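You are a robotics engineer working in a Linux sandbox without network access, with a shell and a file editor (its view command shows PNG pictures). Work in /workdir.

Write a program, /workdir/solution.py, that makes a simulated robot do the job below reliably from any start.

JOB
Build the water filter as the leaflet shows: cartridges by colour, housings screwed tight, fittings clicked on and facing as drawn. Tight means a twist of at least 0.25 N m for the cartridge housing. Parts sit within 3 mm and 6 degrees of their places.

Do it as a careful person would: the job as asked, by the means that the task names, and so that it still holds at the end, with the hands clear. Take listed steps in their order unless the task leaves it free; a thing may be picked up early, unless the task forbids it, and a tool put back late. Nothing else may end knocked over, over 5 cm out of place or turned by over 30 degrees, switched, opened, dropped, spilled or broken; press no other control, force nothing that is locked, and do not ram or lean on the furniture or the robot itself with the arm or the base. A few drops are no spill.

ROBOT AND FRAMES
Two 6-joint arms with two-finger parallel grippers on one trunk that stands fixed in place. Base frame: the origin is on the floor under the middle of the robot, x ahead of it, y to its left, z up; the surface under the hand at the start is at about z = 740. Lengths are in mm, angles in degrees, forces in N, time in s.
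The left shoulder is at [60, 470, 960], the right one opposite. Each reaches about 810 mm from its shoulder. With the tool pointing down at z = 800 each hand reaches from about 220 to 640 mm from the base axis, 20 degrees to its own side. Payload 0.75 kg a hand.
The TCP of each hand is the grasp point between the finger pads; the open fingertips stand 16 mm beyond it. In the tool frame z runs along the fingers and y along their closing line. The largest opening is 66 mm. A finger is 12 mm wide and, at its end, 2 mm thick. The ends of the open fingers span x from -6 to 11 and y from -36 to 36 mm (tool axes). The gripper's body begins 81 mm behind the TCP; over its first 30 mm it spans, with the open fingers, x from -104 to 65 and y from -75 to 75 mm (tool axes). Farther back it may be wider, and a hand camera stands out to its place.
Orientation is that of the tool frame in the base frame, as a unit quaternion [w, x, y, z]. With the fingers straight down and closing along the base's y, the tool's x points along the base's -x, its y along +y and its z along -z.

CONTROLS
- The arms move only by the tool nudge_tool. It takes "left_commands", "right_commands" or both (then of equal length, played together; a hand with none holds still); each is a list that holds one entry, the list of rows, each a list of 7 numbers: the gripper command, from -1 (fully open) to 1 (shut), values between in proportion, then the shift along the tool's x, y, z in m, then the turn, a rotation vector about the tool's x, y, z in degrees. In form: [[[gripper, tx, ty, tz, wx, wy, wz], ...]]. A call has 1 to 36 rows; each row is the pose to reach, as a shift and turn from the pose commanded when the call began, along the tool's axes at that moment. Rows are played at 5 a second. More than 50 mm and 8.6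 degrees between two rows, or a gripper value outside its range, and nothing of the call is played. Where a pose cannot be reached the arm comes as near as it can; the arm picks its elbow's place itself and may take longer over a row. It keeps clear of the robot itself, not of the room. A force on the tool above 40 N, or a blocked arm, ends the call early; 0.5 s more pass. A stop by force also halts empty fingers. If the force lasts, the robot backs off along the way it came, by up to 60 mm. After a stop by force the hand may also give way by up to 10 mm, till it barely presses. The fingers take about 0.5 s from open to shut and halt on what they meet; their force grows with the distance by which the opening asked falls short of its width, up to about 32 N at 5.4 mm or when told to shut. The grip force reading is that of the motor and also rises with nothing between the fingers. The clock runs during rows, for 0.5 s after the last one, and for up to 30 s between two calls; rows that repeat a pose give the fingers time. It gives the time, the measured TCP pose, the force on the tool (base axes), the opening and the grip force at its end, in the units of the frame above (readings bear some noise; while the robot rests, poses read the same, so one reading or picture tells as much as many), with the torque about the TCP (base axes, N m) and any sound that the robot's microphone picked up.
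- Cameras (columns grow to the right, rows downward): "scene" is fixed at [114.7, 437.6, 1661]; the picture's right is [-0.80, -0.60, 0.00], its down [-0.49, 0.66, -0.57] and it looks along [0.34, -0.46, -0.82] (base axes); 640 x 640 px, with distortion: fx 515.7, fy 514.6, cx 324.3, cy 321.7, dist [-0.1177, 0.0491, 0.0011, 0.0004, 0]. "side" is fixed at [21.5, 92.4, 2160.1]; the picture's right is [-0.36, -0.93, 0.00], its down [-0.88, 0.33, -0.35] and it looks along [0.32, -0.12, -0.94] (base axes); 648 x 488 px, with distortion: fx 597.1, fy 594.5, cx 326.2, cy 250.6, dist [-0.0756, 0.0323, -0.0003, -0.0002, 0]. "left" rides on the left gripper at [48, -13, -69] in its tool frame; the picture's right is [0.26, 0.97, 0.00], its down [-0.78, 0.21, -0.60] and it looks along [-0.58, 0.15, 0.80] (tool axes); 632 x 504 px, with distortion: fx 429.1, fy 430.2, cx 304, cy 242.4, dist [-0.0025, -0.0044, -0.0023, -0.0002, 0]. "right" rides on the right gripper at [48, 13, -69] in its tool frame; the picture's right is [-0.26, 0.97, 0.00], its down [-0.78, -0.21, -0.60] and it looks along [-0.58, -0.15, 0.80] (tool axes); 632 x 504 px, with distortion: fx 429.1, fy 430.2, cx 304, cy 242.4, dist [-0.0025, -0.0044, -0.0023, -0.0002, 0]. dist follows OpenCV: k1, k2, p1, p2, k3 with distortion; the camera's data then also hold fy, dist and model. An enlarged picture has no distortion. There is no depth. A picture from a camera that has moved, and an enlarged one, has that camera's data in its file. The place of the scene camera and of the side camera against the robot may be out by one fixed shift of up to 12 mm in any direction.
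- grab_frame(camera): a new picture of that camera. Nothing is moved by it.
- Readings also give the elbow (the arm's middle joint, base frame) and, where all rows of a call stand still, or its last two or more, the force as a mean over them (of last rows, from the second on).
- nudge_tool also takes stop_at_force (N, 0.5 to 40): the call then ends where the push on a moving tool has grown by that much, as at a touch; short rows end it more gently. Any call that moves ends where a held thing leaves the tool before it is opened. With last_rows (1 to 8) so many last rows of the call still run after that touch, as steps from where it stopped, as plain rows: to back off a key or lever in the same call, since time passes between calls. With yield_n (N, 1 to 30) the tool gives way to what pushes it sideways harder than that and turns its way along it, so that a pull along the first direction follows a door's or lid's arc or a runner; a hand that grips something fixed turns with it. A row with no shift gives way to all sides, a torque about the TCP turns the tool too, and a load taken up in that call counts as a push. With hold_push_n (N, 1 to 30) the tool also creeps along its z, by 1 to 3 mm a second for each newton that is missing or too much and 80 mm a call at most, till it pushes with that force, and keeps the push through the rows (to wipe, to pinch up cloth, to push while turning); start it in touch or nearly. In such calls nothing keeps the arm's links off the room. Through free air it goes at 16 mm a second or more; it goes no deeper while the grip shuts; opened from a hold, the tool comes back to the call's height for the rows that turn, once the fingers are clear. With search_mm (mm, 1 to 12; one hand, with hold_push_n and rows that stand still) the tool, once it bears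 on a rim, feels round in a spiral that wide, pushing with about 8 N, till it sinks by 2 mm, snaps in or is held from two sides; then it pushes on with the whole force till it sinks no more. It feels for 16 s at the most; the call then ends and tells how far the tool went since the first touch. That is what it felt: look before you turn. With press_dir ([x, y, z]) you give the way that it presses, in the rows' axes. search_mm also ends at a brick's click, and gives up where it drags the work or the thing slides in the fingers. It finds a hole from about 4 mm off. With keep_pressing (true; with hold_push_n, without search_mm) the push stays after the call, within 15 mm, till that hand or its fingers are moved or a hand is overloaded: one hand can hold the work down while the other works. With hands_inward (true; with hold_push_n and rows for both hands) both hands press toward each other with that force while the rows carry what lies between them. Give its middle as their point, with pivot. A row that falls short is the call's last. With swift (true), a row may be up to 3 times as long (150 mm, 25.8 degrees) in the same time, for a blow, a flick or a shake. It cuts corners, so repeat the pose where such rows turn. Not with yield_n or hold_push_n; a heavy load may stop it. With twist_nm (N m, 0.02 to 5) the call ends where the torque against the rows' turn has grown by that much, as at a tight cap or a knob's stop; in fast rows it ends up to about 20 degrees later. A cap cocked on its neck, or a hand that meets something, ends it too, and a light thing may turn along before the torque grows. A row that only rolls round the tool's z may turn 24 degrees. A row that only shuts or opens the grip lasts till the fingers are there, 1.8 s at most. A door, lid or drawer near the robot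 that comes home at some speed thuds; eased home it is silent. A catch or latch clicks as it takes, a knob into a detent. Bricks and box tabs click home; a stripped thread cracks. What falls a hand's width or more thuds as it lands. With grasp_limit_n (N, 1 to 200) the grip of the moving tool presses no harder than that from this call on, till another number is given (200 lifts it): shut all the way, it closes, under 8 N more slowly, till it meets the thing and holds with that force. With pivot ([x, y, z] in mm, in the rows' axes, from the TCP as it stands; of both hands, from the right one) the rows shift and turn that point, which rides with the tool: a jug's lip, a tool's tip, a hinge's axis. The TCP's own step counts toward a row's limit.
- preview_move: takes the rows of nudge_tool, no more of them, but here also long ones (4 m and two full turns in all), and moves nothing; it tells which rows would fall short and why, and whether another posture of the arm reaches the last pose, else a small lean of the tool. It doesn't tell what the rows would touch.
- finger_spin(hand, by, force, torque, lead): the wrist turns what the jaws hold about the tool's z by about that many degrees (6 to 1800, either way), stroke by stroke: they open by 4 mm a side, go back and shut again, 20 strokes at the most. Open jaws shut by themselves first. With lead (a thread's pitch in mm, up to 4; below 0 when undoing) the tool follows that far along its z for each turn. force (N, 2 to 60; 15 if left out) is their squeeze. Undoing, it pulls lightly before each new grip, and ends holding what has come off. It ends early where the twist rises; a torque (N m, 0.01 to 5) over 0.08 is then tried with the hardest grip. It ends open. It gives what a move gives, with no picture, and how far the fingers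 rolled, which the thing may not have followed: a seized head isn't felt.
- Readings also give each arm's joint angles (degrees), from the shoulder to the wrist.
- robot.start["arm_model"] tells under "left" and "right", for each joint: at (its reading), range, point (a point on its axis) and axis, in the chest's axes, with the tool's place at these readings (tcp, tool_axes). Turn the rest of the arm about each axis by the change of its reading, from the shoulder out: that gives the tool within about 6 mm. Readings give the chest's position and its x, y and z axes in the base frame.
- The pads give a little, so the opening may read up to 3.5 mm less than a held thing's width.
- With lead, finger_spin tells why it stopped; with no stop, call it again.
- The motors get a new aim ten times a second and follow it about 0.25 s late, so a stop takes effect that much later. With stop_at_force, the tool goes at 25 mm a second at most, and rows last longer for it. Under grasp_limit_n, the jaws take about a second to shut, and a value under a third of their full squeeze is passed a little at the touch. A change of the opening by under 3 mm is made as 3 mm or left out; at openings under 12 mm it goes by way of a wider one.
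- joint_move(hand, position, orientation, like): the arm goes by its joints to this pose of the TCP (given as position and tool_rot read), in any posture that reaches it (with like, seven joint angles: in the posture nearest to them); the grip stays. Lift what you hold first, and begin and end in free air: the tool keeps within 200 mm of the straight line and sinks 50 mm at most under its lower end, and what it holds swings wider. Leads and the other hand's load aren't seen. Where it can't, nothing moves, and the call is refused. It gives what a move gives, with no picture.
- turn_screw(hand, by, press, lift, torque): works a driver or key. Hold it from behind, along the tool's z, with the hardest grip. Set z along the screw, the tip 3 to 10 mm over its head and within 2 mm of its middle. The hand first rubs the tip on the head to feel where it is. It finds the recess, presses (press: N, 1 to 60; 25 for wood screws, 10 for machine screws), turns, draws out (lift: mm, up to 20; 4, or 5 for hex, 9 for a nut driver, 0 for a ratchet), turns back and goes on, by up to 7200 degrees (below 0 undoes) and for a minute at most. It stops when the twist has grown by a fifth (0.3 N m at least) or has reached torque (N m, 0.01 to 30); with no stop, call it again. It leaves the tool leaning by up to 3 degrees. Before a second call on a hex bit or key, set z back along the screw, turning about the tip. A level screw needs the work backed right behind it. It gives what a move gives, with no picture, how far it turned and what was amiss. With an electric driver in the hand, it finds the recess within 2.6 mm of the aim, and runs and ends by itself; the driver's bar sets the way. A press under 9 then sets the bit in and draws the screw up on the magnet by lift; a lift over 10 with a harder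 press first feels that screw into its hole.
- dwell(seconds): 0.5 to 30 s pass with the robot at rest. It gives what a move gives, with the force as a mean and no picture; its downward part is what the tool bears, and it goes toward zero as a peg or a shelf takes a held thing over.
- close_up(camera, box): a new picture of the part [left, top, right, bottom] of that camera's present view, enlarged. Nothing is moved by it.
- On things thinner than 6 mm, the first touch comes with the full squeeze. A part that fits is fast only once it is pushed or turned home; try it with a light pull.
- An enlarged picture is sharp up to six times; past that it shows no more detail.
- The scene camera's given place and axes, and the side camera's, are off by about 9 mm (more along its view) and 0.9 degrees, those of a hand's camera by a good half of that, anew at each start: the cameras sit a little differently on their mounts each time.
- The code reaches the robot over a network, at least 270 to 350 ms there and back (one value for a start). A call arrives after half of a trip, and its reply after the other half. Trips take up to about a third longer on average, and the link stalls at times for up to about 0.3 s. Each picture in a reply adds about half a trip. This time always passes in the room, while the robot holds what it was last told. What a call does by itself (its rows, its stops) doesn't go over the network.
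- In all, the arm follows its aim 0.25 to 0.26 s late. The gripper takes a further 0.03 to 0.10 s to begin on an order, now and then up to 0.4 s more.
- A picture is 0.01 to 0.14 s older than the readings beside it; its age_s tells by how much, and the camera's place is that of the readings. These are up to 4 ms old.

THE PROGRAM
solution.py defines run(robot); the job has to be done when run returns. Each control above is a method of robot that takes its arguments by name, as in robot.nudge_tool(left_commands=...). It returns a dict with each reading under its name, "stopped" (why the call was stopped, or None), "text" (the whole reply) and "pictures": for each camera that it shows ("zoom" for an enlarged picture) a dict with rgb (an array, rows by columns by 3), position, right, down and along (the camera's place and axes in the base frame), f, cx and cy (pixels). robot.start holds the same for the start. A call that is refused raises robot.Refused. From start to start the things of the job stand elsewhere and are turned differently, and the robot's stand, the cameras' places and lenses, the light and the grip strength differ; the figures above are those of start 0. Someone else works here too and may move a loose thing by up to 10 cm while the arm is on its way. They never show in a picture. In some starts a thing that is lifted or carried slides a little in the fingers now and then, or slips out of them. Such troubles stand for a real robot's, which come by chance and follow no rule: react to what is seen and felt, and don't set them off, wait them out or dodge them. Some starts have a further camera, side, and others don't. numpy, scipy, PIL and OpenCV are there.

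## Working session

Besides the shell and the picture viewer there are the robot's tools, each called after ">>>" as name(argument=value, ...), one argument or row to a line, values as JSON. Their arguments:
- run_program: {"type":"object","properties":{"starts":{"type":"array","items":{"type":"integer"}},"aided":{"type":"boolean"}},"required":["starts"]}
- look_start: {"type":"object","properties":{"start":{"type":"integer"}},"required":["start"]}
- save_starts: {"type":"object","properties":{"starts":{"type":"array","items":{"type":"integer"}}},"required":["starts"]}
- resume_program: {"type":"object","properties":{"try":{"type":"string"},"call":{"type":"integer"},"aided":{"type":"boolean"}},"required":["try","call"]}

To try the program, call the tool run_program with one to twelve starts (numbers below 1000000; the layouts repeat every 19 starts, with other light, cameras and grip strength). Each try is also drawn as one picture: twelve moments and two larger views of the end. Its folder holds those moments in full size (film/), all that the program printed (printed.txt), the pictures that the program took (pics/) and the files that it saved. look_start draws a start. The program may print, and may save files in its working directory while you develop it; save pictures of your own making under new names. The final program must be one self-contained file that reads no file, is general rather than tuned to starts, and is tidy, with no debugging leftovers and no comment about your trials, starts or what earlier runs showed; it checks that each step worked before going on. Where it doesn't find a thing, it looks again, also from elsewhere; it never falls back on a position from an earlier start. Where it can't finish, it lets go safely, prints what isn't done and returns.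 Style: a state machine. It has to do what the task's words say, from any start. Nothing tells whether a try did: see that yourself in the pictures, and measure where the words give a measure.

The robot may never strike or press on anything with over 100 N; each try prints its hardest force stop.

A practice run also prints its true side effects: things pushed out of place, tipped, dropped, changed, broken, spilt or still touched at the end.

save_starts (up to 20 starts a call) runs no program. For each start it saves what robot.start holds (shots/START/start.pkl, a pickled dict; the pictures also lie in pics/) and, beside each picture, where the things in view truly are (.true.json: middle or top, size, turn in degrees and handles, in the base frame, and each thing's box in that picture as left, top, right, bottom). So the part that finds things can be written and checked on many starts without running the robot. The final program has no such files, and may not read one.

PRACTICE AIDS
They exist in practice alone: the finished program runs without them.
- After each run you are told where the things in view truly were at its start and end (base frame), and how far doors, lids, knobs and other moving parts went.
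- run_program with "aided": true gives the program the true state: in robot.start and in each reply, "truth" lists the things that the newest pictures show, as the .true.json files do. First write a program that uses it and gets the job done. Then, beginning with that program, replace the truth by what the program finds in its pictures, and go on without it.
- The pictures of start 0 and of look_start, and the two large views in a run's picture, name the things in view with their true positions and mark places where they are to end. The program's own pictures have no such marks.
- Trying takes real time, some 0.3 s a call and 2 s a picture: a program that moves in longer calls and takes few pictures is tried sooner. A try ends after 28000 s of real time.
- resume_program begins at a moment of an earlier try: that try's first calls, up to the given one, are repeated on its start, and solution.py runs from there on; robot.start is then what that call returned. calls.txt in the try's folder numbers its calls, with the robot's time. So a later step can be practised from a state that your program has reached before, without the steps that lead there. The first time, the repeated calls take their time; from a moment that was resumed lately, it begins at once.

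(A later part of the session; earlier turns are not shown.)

View /workdir/v/m.png

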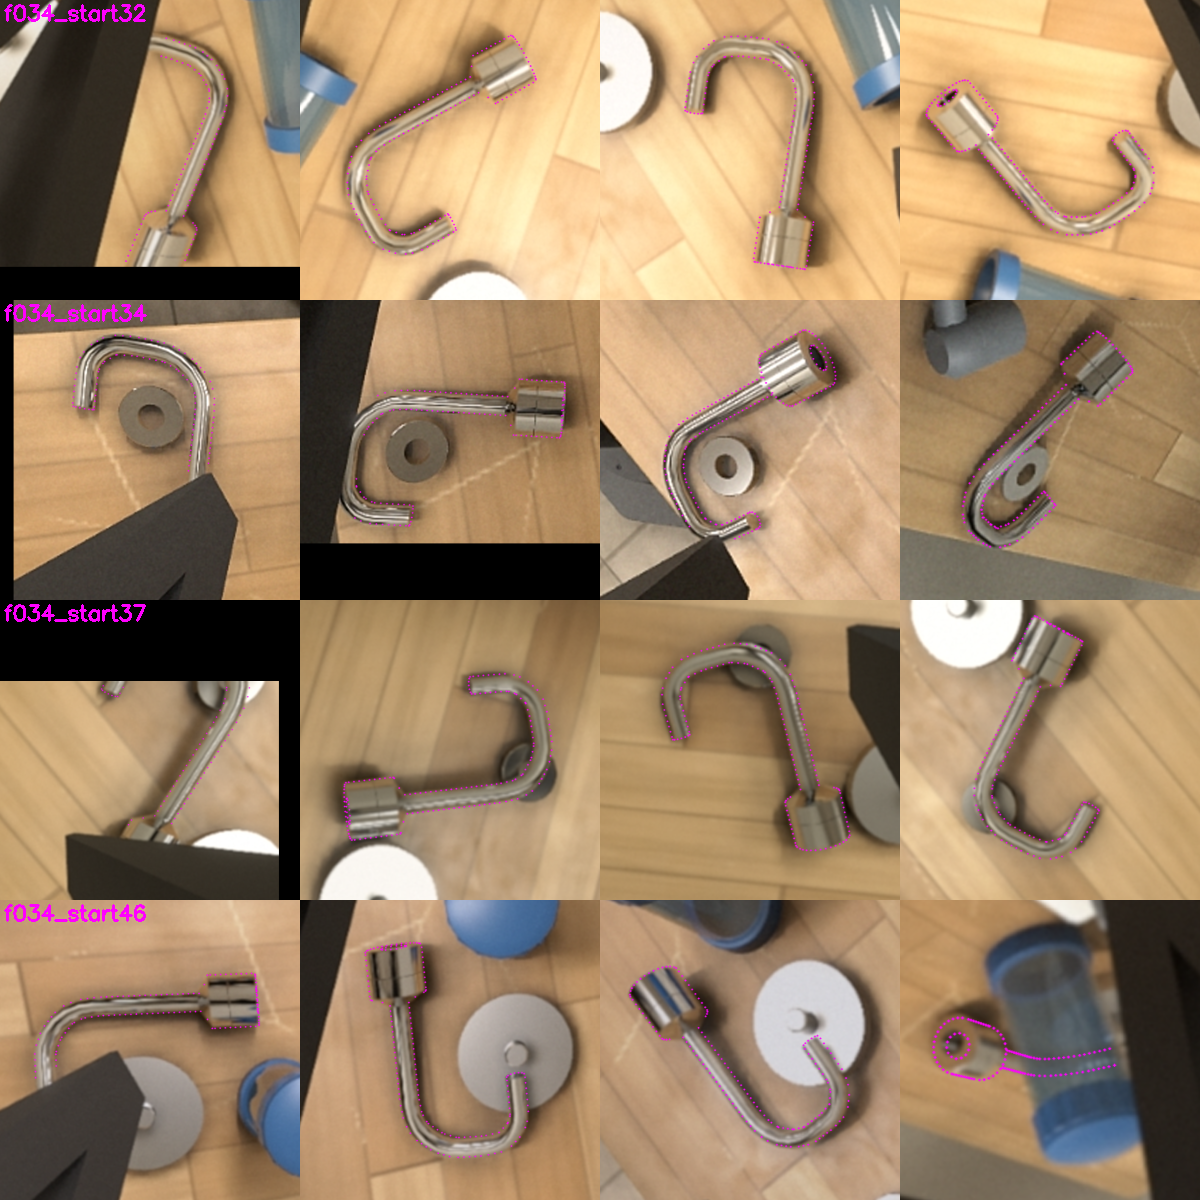

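```bash
cd /workdir; wc -l src/*.py; cat dev/cfg.json; cat dev/build.sh
```

```text
   176 src/a_geometry.py
   236 src/b_shapes.py
   158 src/c_parts.py
   169 src/d_vision.py
   173 src/e_search.py
   206 src/f_arm.py
    91 src/g_calibration.py
   177 src/h_world.py
   216 src/i_planner.py
   347 src/j_skills.py
   300 src/k_job.py
  2249 total
{"mishaps":1,"34":{"kinds":["housing"],"resume":"/workdir/runs/034_start34/c0070.pkl"},"46":{"kinds":["collar"],"resume":"/workdir/runs/034_start46/c0069.pkl"},"32":{"kinds":["carbon"],"resume":"/workdir/runs/034_start32/c0069.pkl"}}
#!/bin/bash
# build.sh            -> final solution.py ; build.sh FILE.. -> sources + dev files
cd /workdir; cat src/*.py "$@" > solution.py; python3 -m py_compile solution.py && wc -l solution.py
```

```bash
cd /workdir; cat src/k_job.py
```

```text
# ---------------------------------------------------------------- the job

class Seat:
    """Where a kind of thing belongs on the base. It is let go so far above that; from there, it is clear
    of its host at travel and fits it closely below entry."""

    def __init__(self, step, kind, place, height, travel, above=0.0, entry=None):
        self.step, self.kind, self.travel, self.above = step, kind, travel, above
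        self.entry = travel if entry is None else entry
        self.local = pose([*place, height])
        self.thing = None

    def pose(self, base):
        return base @ self.local

    def goal(self, base):
        return Places([equivalents(self.kind, shifted(self.pose(base), Z * self.above))], self.travel)


def leaflet(base):
    """The seats in the order of the leaflet's steps; within a step, the farthest first."""
    stations = [(x, 0) for x in STATIONS.values()]
    seats = [*(Seat(2, "seal", place, DECK, 0, 19) for place in stations),
             *(Seat(3, name, (x, 0), DECK + 14.6, 16.2) for name, x in STATIONS.items()),
             *(Seat(4, "plug", place, DECK + 89.6, 9.8) for place in stations),
             *(Seat(5, "housing", place, DECK + 4.5, 101, 4, 6.1) for place in stations),
             Seat(6, "strainer", INLET, DECK + 1.5, 13.3),
             Seat(7, "gauge", GAUGE_PIN, DECK, 15.8), Seat(7, "elbow", INLET, DECK, 23.4),
             Seat(8, "collar", CAP_PIN, DECK, 23.8), Seat(8, "collar", TAP_PIN, DECK, 23.8),
             Seat(9, "cap", CAP_PIN, DECK + 9, 14.8), Seat(9, "faucet", TAP_PIN, DECK + 9, 14.8)]
    return sorted(seats, key=lambda seat: (seat.step, -norm(seat.pose(base)[:3, 3] - list(SHOULDER.values())).min()))


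PUSHES = {"plug": (5,), **dict.fromkeys(("gauge", "elbow", "cap", "faucet"), (12, 17, 22, 27))}
CLICKING = set(PUSHES) - {"plug"}
TALL = {*STATIONS, "plug", "housing", "gauge", "faucet"}
LOOKOUTS = ((330, 130), (330, 430), (580, 500), (620, 200))
PATIENCE = 10


class Job:
    """The state machine: each state is a method that returns the next one."""

    def __init__(self, robot):
        self.worker = Worker(robot)
        self.world = self.worker.world
        self.seats = []
        self.seat = self.goal = self.thing = self.transfer = self.target = None
        self.last_place, self.sought = None, set()
        self.mishaps = self.searches = self.presses = 0

    def run(self):
        state = self.survey
        while state:
            try:
                state = state()
            except Mishap as mishap:
                print(f"Setback: {mishap}.")
                self.mishaps += 1
                state = self.recover if self.mishaps < PATIENCE + 3 else None
        self.report()

    def report(self):
        undone = [f"step {seat.step}: {seat.kind}" for seat in self.seats if not seat.thing]
        if not self.seats:
            print("Not done: the base was not found, so nothing is built.")
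        else:
            print("Not done: " + ", ".join(undone) + "." if undone else "The water filter is built.")

    # Finding things

    def survey(self):
        """Finds the base, learns the errors of the arms from it, and finds all other things."""
        worker, world = self.worker, self.world
        for arm in worker.arms:
            arm.follow([PARK])
        views = []
        for arm in worker.arms:
            worker.use(arm)
            views += worker.look_from(SURVEY)
        world.base.pose = spot_base(views)
        if world.base.pose is None:
            raise Mishap("the base is not seen")
        for arm in worker.arms[::-1]:
            worker.use(arm)
            place = world.base.pose[:3, 3]
            views += worker.look_round(place + unit(SHOULDER[arm.hand] - place) * [50, 50, 0] + Z * DECK, 8)
        base, _ = calibrate(worker.rig.arms, views, world.base.pose)
        world.move_base(base)
        world.find(views)
        self.seats = leaflet(world.base.pose)
        return self.choose

    def search(self):
        """Looks for what is missing round the place of the last work; the next time, over the whole table."""
        worker, world = self.worker, self.world
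        self.searches += 1 if self.last_place is not None else 2
        views = worker.look_round(self.last_place, 4) if self.last_place is not None else []
        if self.searches > 1:
            for arm in sorted(worker.arms, key=lambda arm: arm is not worker.arm):
                worker.use(arm)
                for x, y in LOOKOUTS:
                    views += worker.look_round(np.array([x, y * np.sign(SHOULDER[arm.hand][1]), TABLE]), 3)
                views += worker.look_from(SURVEY if self.searches > 2 else [])
        world.locate_base(views)
        world.review(views)
        world.find(views, True, 0.48 if self.searches > 1 else 0.62)
        if self.searches > 1:
            self.sought = world.missing()
            if any(thing.kind == self.seat.kind for thing in self.sought):
                raise Mishap(f"the {self.seat.kind} is not found")
        return self.choose

    def locate(self):
        """Looks at the base again after something that may have pushed it."""
        self.world.locate_base(self.worker.look_round(self.world.base.centre, 2))
        return self.choose

    # Choosing the next move

    @property
    def waiting(self):
        return [seat for seat in self.seats if not seat.thing]

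    def choose(self):
        """Takes the next seat of the leaflet and plans the next move for it."""
        world = self.world
        if not self.waiting or self.mishaps >= PATIENCE:
            return self.finish
        self.seat = self.waiting[0]
        self.goal = self.seat.goal(world.base.pose)
        for thing in world.of("housing"):
            if thing.seat is self.seat:
                self.thing = thing
                return self.tighten
        things = [thing for thing in world.of(self.seat.kind) if not thing.seat]
        if world.missing() - (self.sought - set(things)):
            return self.search
        things = [thing for thing in things if norm(thing.pose[:2, 3] - self.goal.poses[0, 0, :2, 3]) < 35] or things
        bare = [thing for thing in things if not world.covers(thing)]
        options = self.rescues() or self.moves(bare) or self.clearings(things) or self.moves(things)
        if not options:
            things[0].pose = None
            raise Mishap(f"there is no way to move the {self.seat.kind}")
        self.thing, self.transfer = min(options, key=lambda option: option[1].cost)
        return self.pick

    def moves(self, things):
        plans = [(thing, plan(self.worker.arms, self.world, thing, self.goal, Terrain(self.world, thing))) for thing in things]
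        return [(thing, transfer) for thing, transfer in plans if transfer]

    def put_aside(self, thing, away_from=None):
        """The move, if any, that brings a thing to where it can wait for its turn."""
        world, base, waiting = self.world, self.world.base.pose, self.waiting
        turn = [seat.kind for seat in waiting].index(thing.kind)
        ahead = Terrain(world, thing, more=[(SHAPES[seat.kind], seat.pose(base)) for seat in waiting[:turn]])
        transfer = plan(self.worker.arms, world, thing, waiting[turn].goal(base), Terrain(world, thing), ahead, away_from)
        return [(thing, transfer)] if transfer else []

    def rescues(self):
        """The move of a thing behind the base that the next part would shut off."""
        world, seat = self.world, self.seat
        if seat.kind in TALL:
            terrains = [Terrain(world, *world.loose(), more=more)
                        for more in ((), [(SHAPES[seat.kind], seat.pose(world.base.pose))])]
            for thing in world.loose():
                if thing.centre[0] > world.base.pose[0, 3] and any(later.kind == thing.kind for later in self.waiting[1:]):
                    now, then = (pick_cost(self.worker.arms, thing, terrain).min() for terrain in terrains)
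                    if then > now + 1.5 and (options := self.put_aside((world.covers(thing) or [thing])[0])):
                        return options
        return []

    def clearings(self, things):
        """The move of a loose thing that is in the way of those wanted."""
        world = self.world
        for thing in things:
            near = sorted(world.loose(thing), key=lambda other: norm(other.centre - thing.centre))[:3]
            for other in world.covers(thing) or near:
                if plan(self.worker.arms, world, thing, self.goal, Terrain(world, thing, other)):
                    if options := self.put_aside(other, thing.centre):
                        return options
        return []

    # Moving a thing

    @property
    def clicked(self):
        return self.worker.rig.clicked and self.thing.kind in CLICKING and self.transfer.places is self.goal

    def pick(self):
        self.last_place, self.target = self.thing.centre, None
        return self.carry if self.worker.pick(self.thing, self.transfer) else self.choose

    def carry(self):
        self.target = self.worker.carry(self.transfer)
        self.last_place = self.target[:3, 3]
        return self.mount if self.transfer.places is self.goal else self.set_down

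    def set_down(self):
        worker, places = self.worker, self.transfer.places
        if places.host:
            worker.insert(places.host, inverse(places.host.pose) @ self.target, places.travel, places.travel)
        else:
            worker.set_down(self.target)
        worker.let_go(self.transfer.opening)
        self.thing.travel = places.travel
        worker.observe(self.thing, self.target)
        return self.choose

    def mount(self):
        worker, seat, base = self.worker, self.seat, self.world.base
        local = inverse(base.pose) @ self.target
        self.presses = 0
        if seat.kind == "seal":
            worker.poise_seal(local)
        else:
            target = worker.insert(base, local, seat.travel, seat.entry)
            if seat.kind in CLICKING:
                target = worker.line_up(base, local)
            worker.push_home(target, PUSHES.get(seat.kind, ()))
            if seat.kind in CLICKING and not self.clicked:
                raise Mishap(f"the {seat.kind} does not click")
        return self.release

    def release(self):
        if self.seat.kind != "seal":
            self.worker.arm.relax()
        self.worker.let_go(self.transfer.opening)
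        if self.seat.kind != "housing":
            return self.check
        self.thing.seat, self.thing.pose = self.seat, self.seat.pose(self.world.base.pose)
        return self.tighten

    def tighten(self):
        if not self.worker.screw(self.thing):
            self.thing.seat, self.thing.pose, self.thing.travel = None, None, self.seat.travel
            raise Mishap("the housing does not get tight")
        self.accept()
        return self.locate

    def press(self):
        self.presses += 1
        self.worker.press_seal(self.seat.pose(self.world.base.pose), (self.target @ self.worker.hold)[:3, :3])
        return self.check

    def check(self):
        """Looks whether the part sits in its place; in doubt, from other sides too."""
        worker, world, thing, seat = self.worker, self.world, self.thing, self.seat
        released, thing.pose = thing.pose, seat.pose(world.base.pose)
        if self.clicked:
            self.accept()
            return self.locate
        view = worker.arm.look()
        fit, sits = worker.inspect([view], thing, seat.pose(worker.regard_host(view, world.base)), released)
        if not sits and (fit.quality < 0.85 or thing.kind != "seal"):
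            views = worker.look_round(thing.centre, 3)
            world.locate_base(views)
            fit, sits = worker.inspect(views, thing, seat.pose(world.base.pose), released)
        if sits:
            self.accept()
            return self.choose
        thing.pose, thing.travel = (fit.pose if fit.quality > 0.45 else None), seat.travel
        if thing.kind == "seal" and thing.pose is not None and self.presses < 3:
            return self.press
        raise Mishap(f"the {thing.kind} does not sit right")

    def accept(self):
        self.thing.seat, self.seat.thing = self.seat, self.thing
        self.thing.pose = self.seat.pose(self.world.base.pose)
        self.mishaps = self.searches = 0

    # Ending a move that went wrong, and the job

    def recover(self):
        """Frees the hand; a load that it still has is put down on the table."""
        worker, transfer = self.worker, self.transfer
        worker.arm.relax()
        if worker.load and worker.arm.width < 0.6 * transfer.width:
            self.last_place, worker.load = np.r_[worker.load_pose[:2, 3], TABLE], None
        if worker.load and self.clicked:
            return self.release
        if worker.load and self.mishaps <= PATIENCE:
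            if self.target is not None:
                rise = transfer.places.travel + 25 - worker.height_over(self.target)
                worker.arm.glide(shifted(worker.arm.tool, Z * np.clip(rise, 0, 125)))
            self.target = None
            if option := refuge(worker.arm, self.world, worker.load, worker.hold, transfer.width, transfer.opening):
                self.transfer = option
                return self.carry
        worker.back_off()
        return self.locate if self.seats else self.survey if self.mishaps < 3 else self.finish

    def finish(self):
        self.worker.travel(PARK)


def run(robot):
    Job(robot).run()
```

```bash
cd /workdir; cat src/j_skills.py
```

```text
# ---------------------------------------------------------------- skills

PARK = np.array([0, -25, 105, 0, 90, 0.0])
SURVEY = np.array([[19, 21, 72, -46, 95, -109], [7, 24, 59, -23, 102, -57], [-2, 4, 84, -11, 113, -24],
                   [-14, 9, 81, 27, 89, 102], [11, 17, 74, 27, 57, 95], [19, -11, 113, 45, 53, 82],
                   [42, 20, 66, 24, 99, 53], [20, 6, 88, 27, 103, 10]], float)
HELD = np.array([1.5] * 3 + [2.0] * 3)
SLIPPED = np.array([0.2] * 3 + [0.1] * 3)
SEATED = np.array([0.3] * 3 + [0.5, 0.5, 0.1])
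FIXED = np.array([0.4, 0.4, 1, 8, 8, 4])
PECKS = np.vstack([np.zeros((4, 3)), round_z(0, 120, 240, 60, 180, 300) * 1.5])
SQUEEZE = {"seal": 10.0}
TIGHT = 0.38


def ascent(hand, q, level):
    """Joint readings on the way straight up to a level, the wrist kept as it is."""
    path = [q]
    while (rise := level - forward(hand, path[-1])[2, 3]) > 3 and len(path) < 20:
        J = jacobian(hand, path[-1])[:3, :3]
        step = np.linalg.solve(J.T @ J + 0.01 * np.eye(3), J[2] * min(rise, 25))
        path.append(np.r_[np.clip(path[-1][:3] + step, *JOINT_RANGE[:3].T), q[3:]])
    return path


class Worker:
    """What the robot does with one arm at a time, while the other is parked."""

    def __init__(self, robot):
        self.rig, self.world = Rig(robot), World()
        self.arms = list(self.rig.arms.values())
        self.load = self.hold = self.gripped = None

    # Getting about

    def use(self, arm):
        if arm is not self.arm:
            self.travel(PARK)
            self.arm = arm

    def travel(self, goal):
        """Goes to joint readings: up, across at the lowest level that is clear, and down."""
        arm, hand = self.arm, self.arm.hand
        if joint_margin(goal) < -4:
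            raise Mishap("a pose is out of reach")
        cloud = hand_cloud(hand, round(arm.width))[0]
        if self.load:
            cloud = np.vstack([cloud, apply(inverse(self.hold), self.load.shape.cloud)])
        terrain, routes = Terrain(self.world), []
        for level in np.arange(TABLE + 40, TABLE + 400, 25):
            up, down = ascent(hand, arm.q, level), ascent(hand, goal, level)
            across = np.linspace(up[-1], down[-1], int(stride(hand, up[-1], down[-1], 15)) + 2)
            gap = min(terrain.gap(apply(arm.tool_at(across), cloud), 3).min(), forearm_gap(hand, across, terrain).min())
            routes.append((gap - 0.01 * level, up[1:] + down[::-1]))
            if gap > 25:
                break
        arm.follow(max(routes, key=lambda route: route[0])[1])

    def look_from(self, postures):
        views = []
        for q in postures:
            self.travel(q)
            views.append(self.arm.look())
        return views

    def look_round(self, point, count):
        """Pictures of a place from as different sides as the arm can get to."""
        arm, terrain = self.arm, Terrain(self.world)
        q = viewpoints(arm, point, [250, 320], [10, 25, 40, 52])
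        tools = arm.tool_at(q)
        q = q[(tools[:, 2, 3] > TABLE + 165) & (tools[:, 0, 3] < 600) & (q[:, 2] < 138) & (q[:, 4] > 20)
              & (abs(q[:, 3]) < 100) & (abs(q[:, 5]) < 130)]
        q = q[terrain.gap(apply(arm.tool_at(q), arm.shape.cloud[::5]), 3).min(1, initial=99) > 25]
        chosen, tour = [], [arm.q]
        for _ in range(min(count, len(q))):
            apart = np.min([norm((q - other) * [2, 2, 1.5, 1, 1, 0.6]) for other in chosen or tour], 0)
            chosen.append(q[apart.argmax() if chosen else apart.argmin()])
        while chosen:
            tour.append(chosen.pop(np.argmin([abs(other - tour[-1]).max() for other in chosen])))
        return self.look_from(tour[1:])

    # Looking closely

    def observe(self, thing, expected):
        """The pose of a loose thing that should rest before the hand's camera."""
        views, others, kind = [self.arm.look()], self.world.others(thing), thing.kind
        fit = judge(views, kind, expected, others)
        if fit.quality < 0.7:
            floor = np.r_[apply(expected, thing.shape.centre)[:2], apply(expected, thing.shape.cloud)[:, 2].min()]
            starts = [(expected, range(-30, 31, 6))] + [(shifted(rest, floor), range(0, 360, 10)) for rest in RESTS[kind]]
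            other = best(judge(views, kind, T, others, 25, (0,) if kind in ROUND and abs(T[2, 2]) > 0.99 else turns)
                         for T, turns in starts)
            fit = other if other.quality > fit.quality + 0.08 else fit
            fit = rocked(views, kind, fit, others)
        thing.pose = fit.pose if fit.quality > 0.45 else None
        if thing.pose is None:
            raise Mishap(f"the {kind} is not where it was")
        return fit.pose

    def regard_load(self, view):
        """Finds how the load sits in the fingers: as it was gripped, unless it has clearly slid."""
        shape, tool, others = self.load.shape, self.arm.tool, self.world.others()
        grip = apply(self.hold, TIP / 2)
        fit = fit_pose([view], shape, self.load_pose, HELD, others, anchor=tool @ inverse(self.gripped), pivot=grip)
        if fit.quality < 0.7:
            slips = [moved(np.eye(4), np.array([x, 0, z, 0, turn, 0.0]), TIP / 2)
                     for x, z, turn in product((-5, 0, 5), (-4, 0, 4), (-15, 0, 15))]
            slid = best(fit_pose([view], shape, tool @ slip @ inverse(self.hold), SLIPPED, others, pivot=grip) for slip in slips)
            if slid.quality > fit.quality + 0.15:
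                fit, self.gripped = slid, inverse(slid.pose) @ tool
        if fit.quality > 0.4:
            self.hold = inverse(fit.pose) @ tool
        elif fit.seen > 0.4:
            raise Mishap(f"the {self.load.kind} is not seen in the fingers")

    def regard_host(self, view, host):
        """The pose, as this view has it, of the base or of another thing that takes a part."""
        others = self.world.others(host) + ([(self.load.shape, self.load_pose)] if self.load else [])
        fit = fit_pose([view], host.shape, host.pose, FIXED, others, reach=5)
        if fit.quality < 0.55 and fit.seen < 0.15:
            return host.pose
        if fit.quality < 0.55:
            starts = search([view], host.shape, host.pose, 25, range(-6, 7, 2), others)
            pushed = best(fit_pose([view], host.shape, T, FIXED / 4, others) for _, T in starts)
            fit = pushed if pushed.quality > fit.quality + 0.15 else fit
        if fit.quality < 0.35:
            raise Mishap(f"the {host.kind} is not where it was")
        if host is self.world.base and norm(apply(fit.pose, host.shape.cloud) - apply(host.pose, host.shape.cloud)).max() > 2.5:
            self.world.move_base(fit.pose)
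        return fit.pose

    def inspect(self, views, thing, wanted, released):
        """The fit of a part that has been let go, and whether it sits as wanted."""
        others = self.world.others(thing)
        fit = fit_pose(views, thing.shape, wanted, SEATED, others)
        if fit.quality < 0.75:
            askew = [moved(wanted, np.r_[0, 0, 7, tilt * 15], wanted[:3, 3]) for tilt in round_z(*range(0, 360, 45))]
            other = best(fit_pose(views, thing.shape, T, SLIPPED / 4, others) for T in (released, *askew))
            fit = other if other.quality > fit.quality + 0.15 else fit
        miss = norm(difference(wanted, fit.pose)[:3])
        return fit, fit.quality > 0.45 and miss < 2.4 and angle(wanted[:3, 2], fit.pose[:3, 2]) < 5

    def line_up(self, host, local):
        """Looks at the load and at its host; returns the pose that the load is to get."""
        view = self.arm.look()
        self.regard_load(view)
        return self.regard_host(view, host) @ local

    # Handling

    @property
    def load_pose(self):
        return self.arm.tool @ inverse(self.hold)

    def height_over(self, target):
        return self.load_pose[2, 3] - target[2, 3]

    def bring(self, target, shift, within=(1.5, 2)):
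        self.arm.settle(shifted(target, shift) @ self.hold, inverse(self.hold)[:3, 3], within)

    def lower(self, target, height, force=0.0):
        self.arm.glide(shifted(target, Z * height) @ self.hold, free=False, push=-Z * force)

    def pick(self, thing, transfer):
        self.use(transfer.arm)
        arm = self.arm
        self.rig.clicked = False
        arm.jaws(transfer.opening)
        self.travel(arm.joints(transfer.source @ transfer.hold @ pose(-Z * BACK)))
        source = self.observe(thing, transfer.source)
        change = difference(transfer.source, source, thing.shape.centre)
        if norm(change[:3]) > 7 or norm(change[3:]) > 9:
            return False
        tool = source @ transfer.hold
        arm.settle(tool @ pose(-Z * BACK / 2), within=(2.5, 4), way=tool[:3, 2])
        arm.settle(tool, within=(1.6, 1.2), way=tool[:3, 2])
        arm.jaws(0, SQUEEZE.get(thing.kind, 200.0), 6)
        if not -4.5 < arm.width - transfer.width < 3:
            self.let_go(transfer.opening)
            raise Mishap(f"the fingers missed the {thing.kind}")
        offset = inverse(transfer.hold) @ inverse(source) @ arm.tool
        self.hold = self.gripped = transfer.hold @ pose(-Y * offset[1, 3]) @ offset
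        self.load, thing.pose = thing, None
        arm.glide(shifted(arm.tool, Z * (thing.travel + 25)))
        thing.travel = 0.0
        self.regard_load(arm.look())
        return True

    def let_go(self, opening):
        arm = self.arm
        if self.load:
            self.load.pose, self.load = self.load_pose, None
        arm.jaws(opening, rows=4)
        arm.glide(arm.tool @ pose(-Z * BACK))

    def back_off(self):
        """Lets go of whatever is between the fingers; a load that hangs in the air is lowered first."""
        arm = self.arm
        if self.load:
            drop = Terrain(self.world).gap(apply(self.load_pose, self.load.shape.cloud), 0).min()
            arm.glide(shifted(arm.tool, -Z * max(drop - 3, 0)), free=False)
        if self.load or arm.tool[2, 3] < TABLE + 160:
            lost = self.load
            self.let_go(min(arm.width + 12, OPEN))
            if lost:
                lost.pose = None

    def carry(self, transfer):
        """Brings the load over its place; returns the pose chosen there."""
        terrain = Terrain(self.world, transfer.places.host)
        places = Places([transfer.poses], transfer.places.travel)
        holds = np.array([self.hold, transfer.hold])
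        actual, planned = places.costs(self.arm, holds, np.full(2, transfer.opening), terrain)[0].T
        tools = transfer.poses @ self.hold
        cost = np.minimum(actual, planned + 2 + posture_cost(self.arm, tools)
                          + posture_cost(self.arm, shifted(tools, Z * (places.travel + 25))))
        if cost.min() == np.inf:
            raise Mishap(f"the {self.load.kind} sits badly in the fingers")
        target = transfer.poses[cost.argmin()]
        self.travel(self.arm.joints(shifted(target, Z * (places.travel + 25)) @ self.hold))
        return target

    def set_down(self, target):
        self.regard_load(self.arm.look())
        self.bring(target, Z * 6, (3, 3))
        self.lower(target, -3)
        self.arm.relax()

    def sink(self, target):
        """Lowers the load bit by bit till it rests on something; returns its height over the target."""
        height = self.height_over(target)
        while height > -2 and self.height_over(target) < height + 3.2:
            height = max(height - 5.5, -2)
            self.lower(target, height)
        return self.height_over(target)

    def insert(self, host, local, travel, entry):
        """Lowers the load onto or into its host; it is clear of it at travel, and fits closely below entry."""
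        target = self.line_up(host, local)
        for height in sorted({travel, entry}, reverse=True):
            self.bring(target, Z * (height + 6))
            target = self.line_up(host, local)
        inside = min(4, 0.55 * entry)
        for count, peck in enumerate(PECKS):
            self.bring(target, peck + Z * (entry + 3.5), (1.8, 1.8))
            if self.sink(shifted(target, peck)) > entry - 3 and count % 3 == 2:
                self.arm.seek()
                if self.height_over(target) < entry - 3:
                    self.sink(target)
            if self.height_over(target) < inside:
                return target
            self.arm.glide(shifted(target, Z * (entry + 7)) @ self.hold)
            self.gripped = self.hold
            target = self.line_up(host, local)
        raise Mishap(f"the {self.load.kind} does not go on")

    def push_home(self, target, forces):
        """Pushes with one force after the other till the load clicks."""
        target = pose(np.r_[self.load_pose[:2, 3], target[2, 3]], target[:3, :3])
        for force in forces:
            if not self.rig.clicked:
                self.lower(target, -3, force)

    def poise_seal(self, local):
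        """Holds the seal level over its boss, the inner fingertip just clear of the boss's top."""
        base = self.world.base
        self.bring(self.line_up(base, local), Z * 16)
        target = self.line_up(base, local)
        lowest = apply(target @ self.hold, fingers_shape(6).cloud)[:, 2].min()
        self.arm.settle(shifted(target, Z * (TABLE + DECK + 15.6 - lowest)) @ self.hold, inverse(self.hold)[:3, 3],
                        (0.8, 1.8), tries=8)

    def press_seal(self, place, R):
        """Comes down with a finger on each side of the boss and presses the seal onto the deck."""
        arm = self.arm
        arm.jaws(48)
        tool = pose(place[:3, 3] - R @ TIP, R)
        self.travel(arm.joints(shifted(tool, Z * 50)))
        arm.settle(shifted(tool, Z * 36), within=(3, 4))
        arm.settle(shifted(tool, Z * 25), within=(1.5, 3))
        arm.glide(shifted(tool, Z * 5), free=False)
        arm.glide(arm.tool @ pose(-Z * BACK))

    def best_stroke(self, housing):
        """The arm and the tool poses of a long and easy clockwise stroke on a housing's cap."""
        holds = grasps("housing")[0] @ pose(X * TIP[0])
        holds = holds[(holds[:, 2, 3] > 90) & (holds[:, 2, 2] < -0.6)]
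        poses = equivalents("housing", housing.pose)[::-1]
        terrain, options = Terrain(self.world, housing), []
        for arm, count in product(self.arms, (19, 13, 10, 7, 5)):
            windows = (np.arange(len(poses))[:, None] + np.arange(count)) % len(poses)
            cost = Places([poses]).costs(arm, holds, np.full(len(holds), OPEN), terrain)[0][windows].max(1)
            q = arm.joints(poses[:, None] @ holds)[windows]
            cost[~(abs(np.diff(q, axis=1)).max((1, 3)) < 25)] = np.inf
            start, hold = np.unravel_index(cost.argmin(), cost.shape)
            options.append((cost.min() + 25 / count + 0.5 * (arm is not self.arm), arm, poses[windows[start]] @ holds[hold]))
        cost, arm, tools = min(options, key=lambda option: option[0])
        if cost == np.inf:
            raise Mishap("no arm can turn the housing")
        return arm, inverse(housing.pose) @ tools

    def screw(self, housing):
        """Turns a housing stroke by stroke; tells whether it has come tight."""
        arm, stroke = self.best_stroke(housing)
        self.use(arm)
        arm.jaws(OPEN)
        self.travel(arm.joints(housing.pose @ stroke[0] @ pose(-Z * BACK)))
        place = levelled(self.regard_host(arm.look(), housing), housing.pose[2, 3] + 3)
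        arm.settle(place @ stroke[0] @ pose(-Z * BACK / 2), within=(1.5, 3))
        twists, tight = [], False
        for turned_so_far in range(0, 1200, 10 * len(stroke) - 10):
            arm.settle(place @ stroke[0], within=(1.2, 2))
            arm.jaws(0, rows=5)
            if abs(arm.width - 55) > 4:
                raise Mishap("the fingers missed the housing")
            place = self.centred(place)
            tools = place @ stroke
            done, tight = self.turn(tools, 3 if turned_so_far < 450 else 1, twists)
            arm.relax()
            place = self.centred(place)
            arm.jaws(OPEN)
            if tight:
                break
            arm.follow(arm.joints(place @ stroke[done::-1]))
        arm.glide(arm.tool @ pose(-Z * BACK))
        return tight

    def centred(self, place):
        """A place moved to midway between the shut fingers."""
        tool = self.arm.tool
        across = unit(tool[:3, 1] * [1, 1, 0])
        return shifted(place, across * np.clip((tool[:3, 3] - place[:3, 3]) @ across, -3, 3))

    def turn(self, tools, pace, twists):
        """One stroke, so many poses at a time, under a light push. The twist is measured against that
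        of the free thread; returns the last pose reached and whether the twist was that of a tight one."""
        path = [moved(a, difference(a, b) * share, a[:3, 3]) for a, b in zip(tools, tools[1:]) for share in (0.5, 1)]
        for first in range(0, len(path), 2 * pace):
            self.arm.follow(self.arm.joints(np.array(path[first:first + 2 * pace])), push=-Z * 3)
            twists.append(self.arm.torque[2])
            over = np.array(twists[-3:]) - min(np.median(twists), 0.2)
            if over[-1] > TIGHT or (len(over) == 3 and over.min() > 0.75 * TIGHT):
                return first // 2, True
        return len(tools) - 1, False
```

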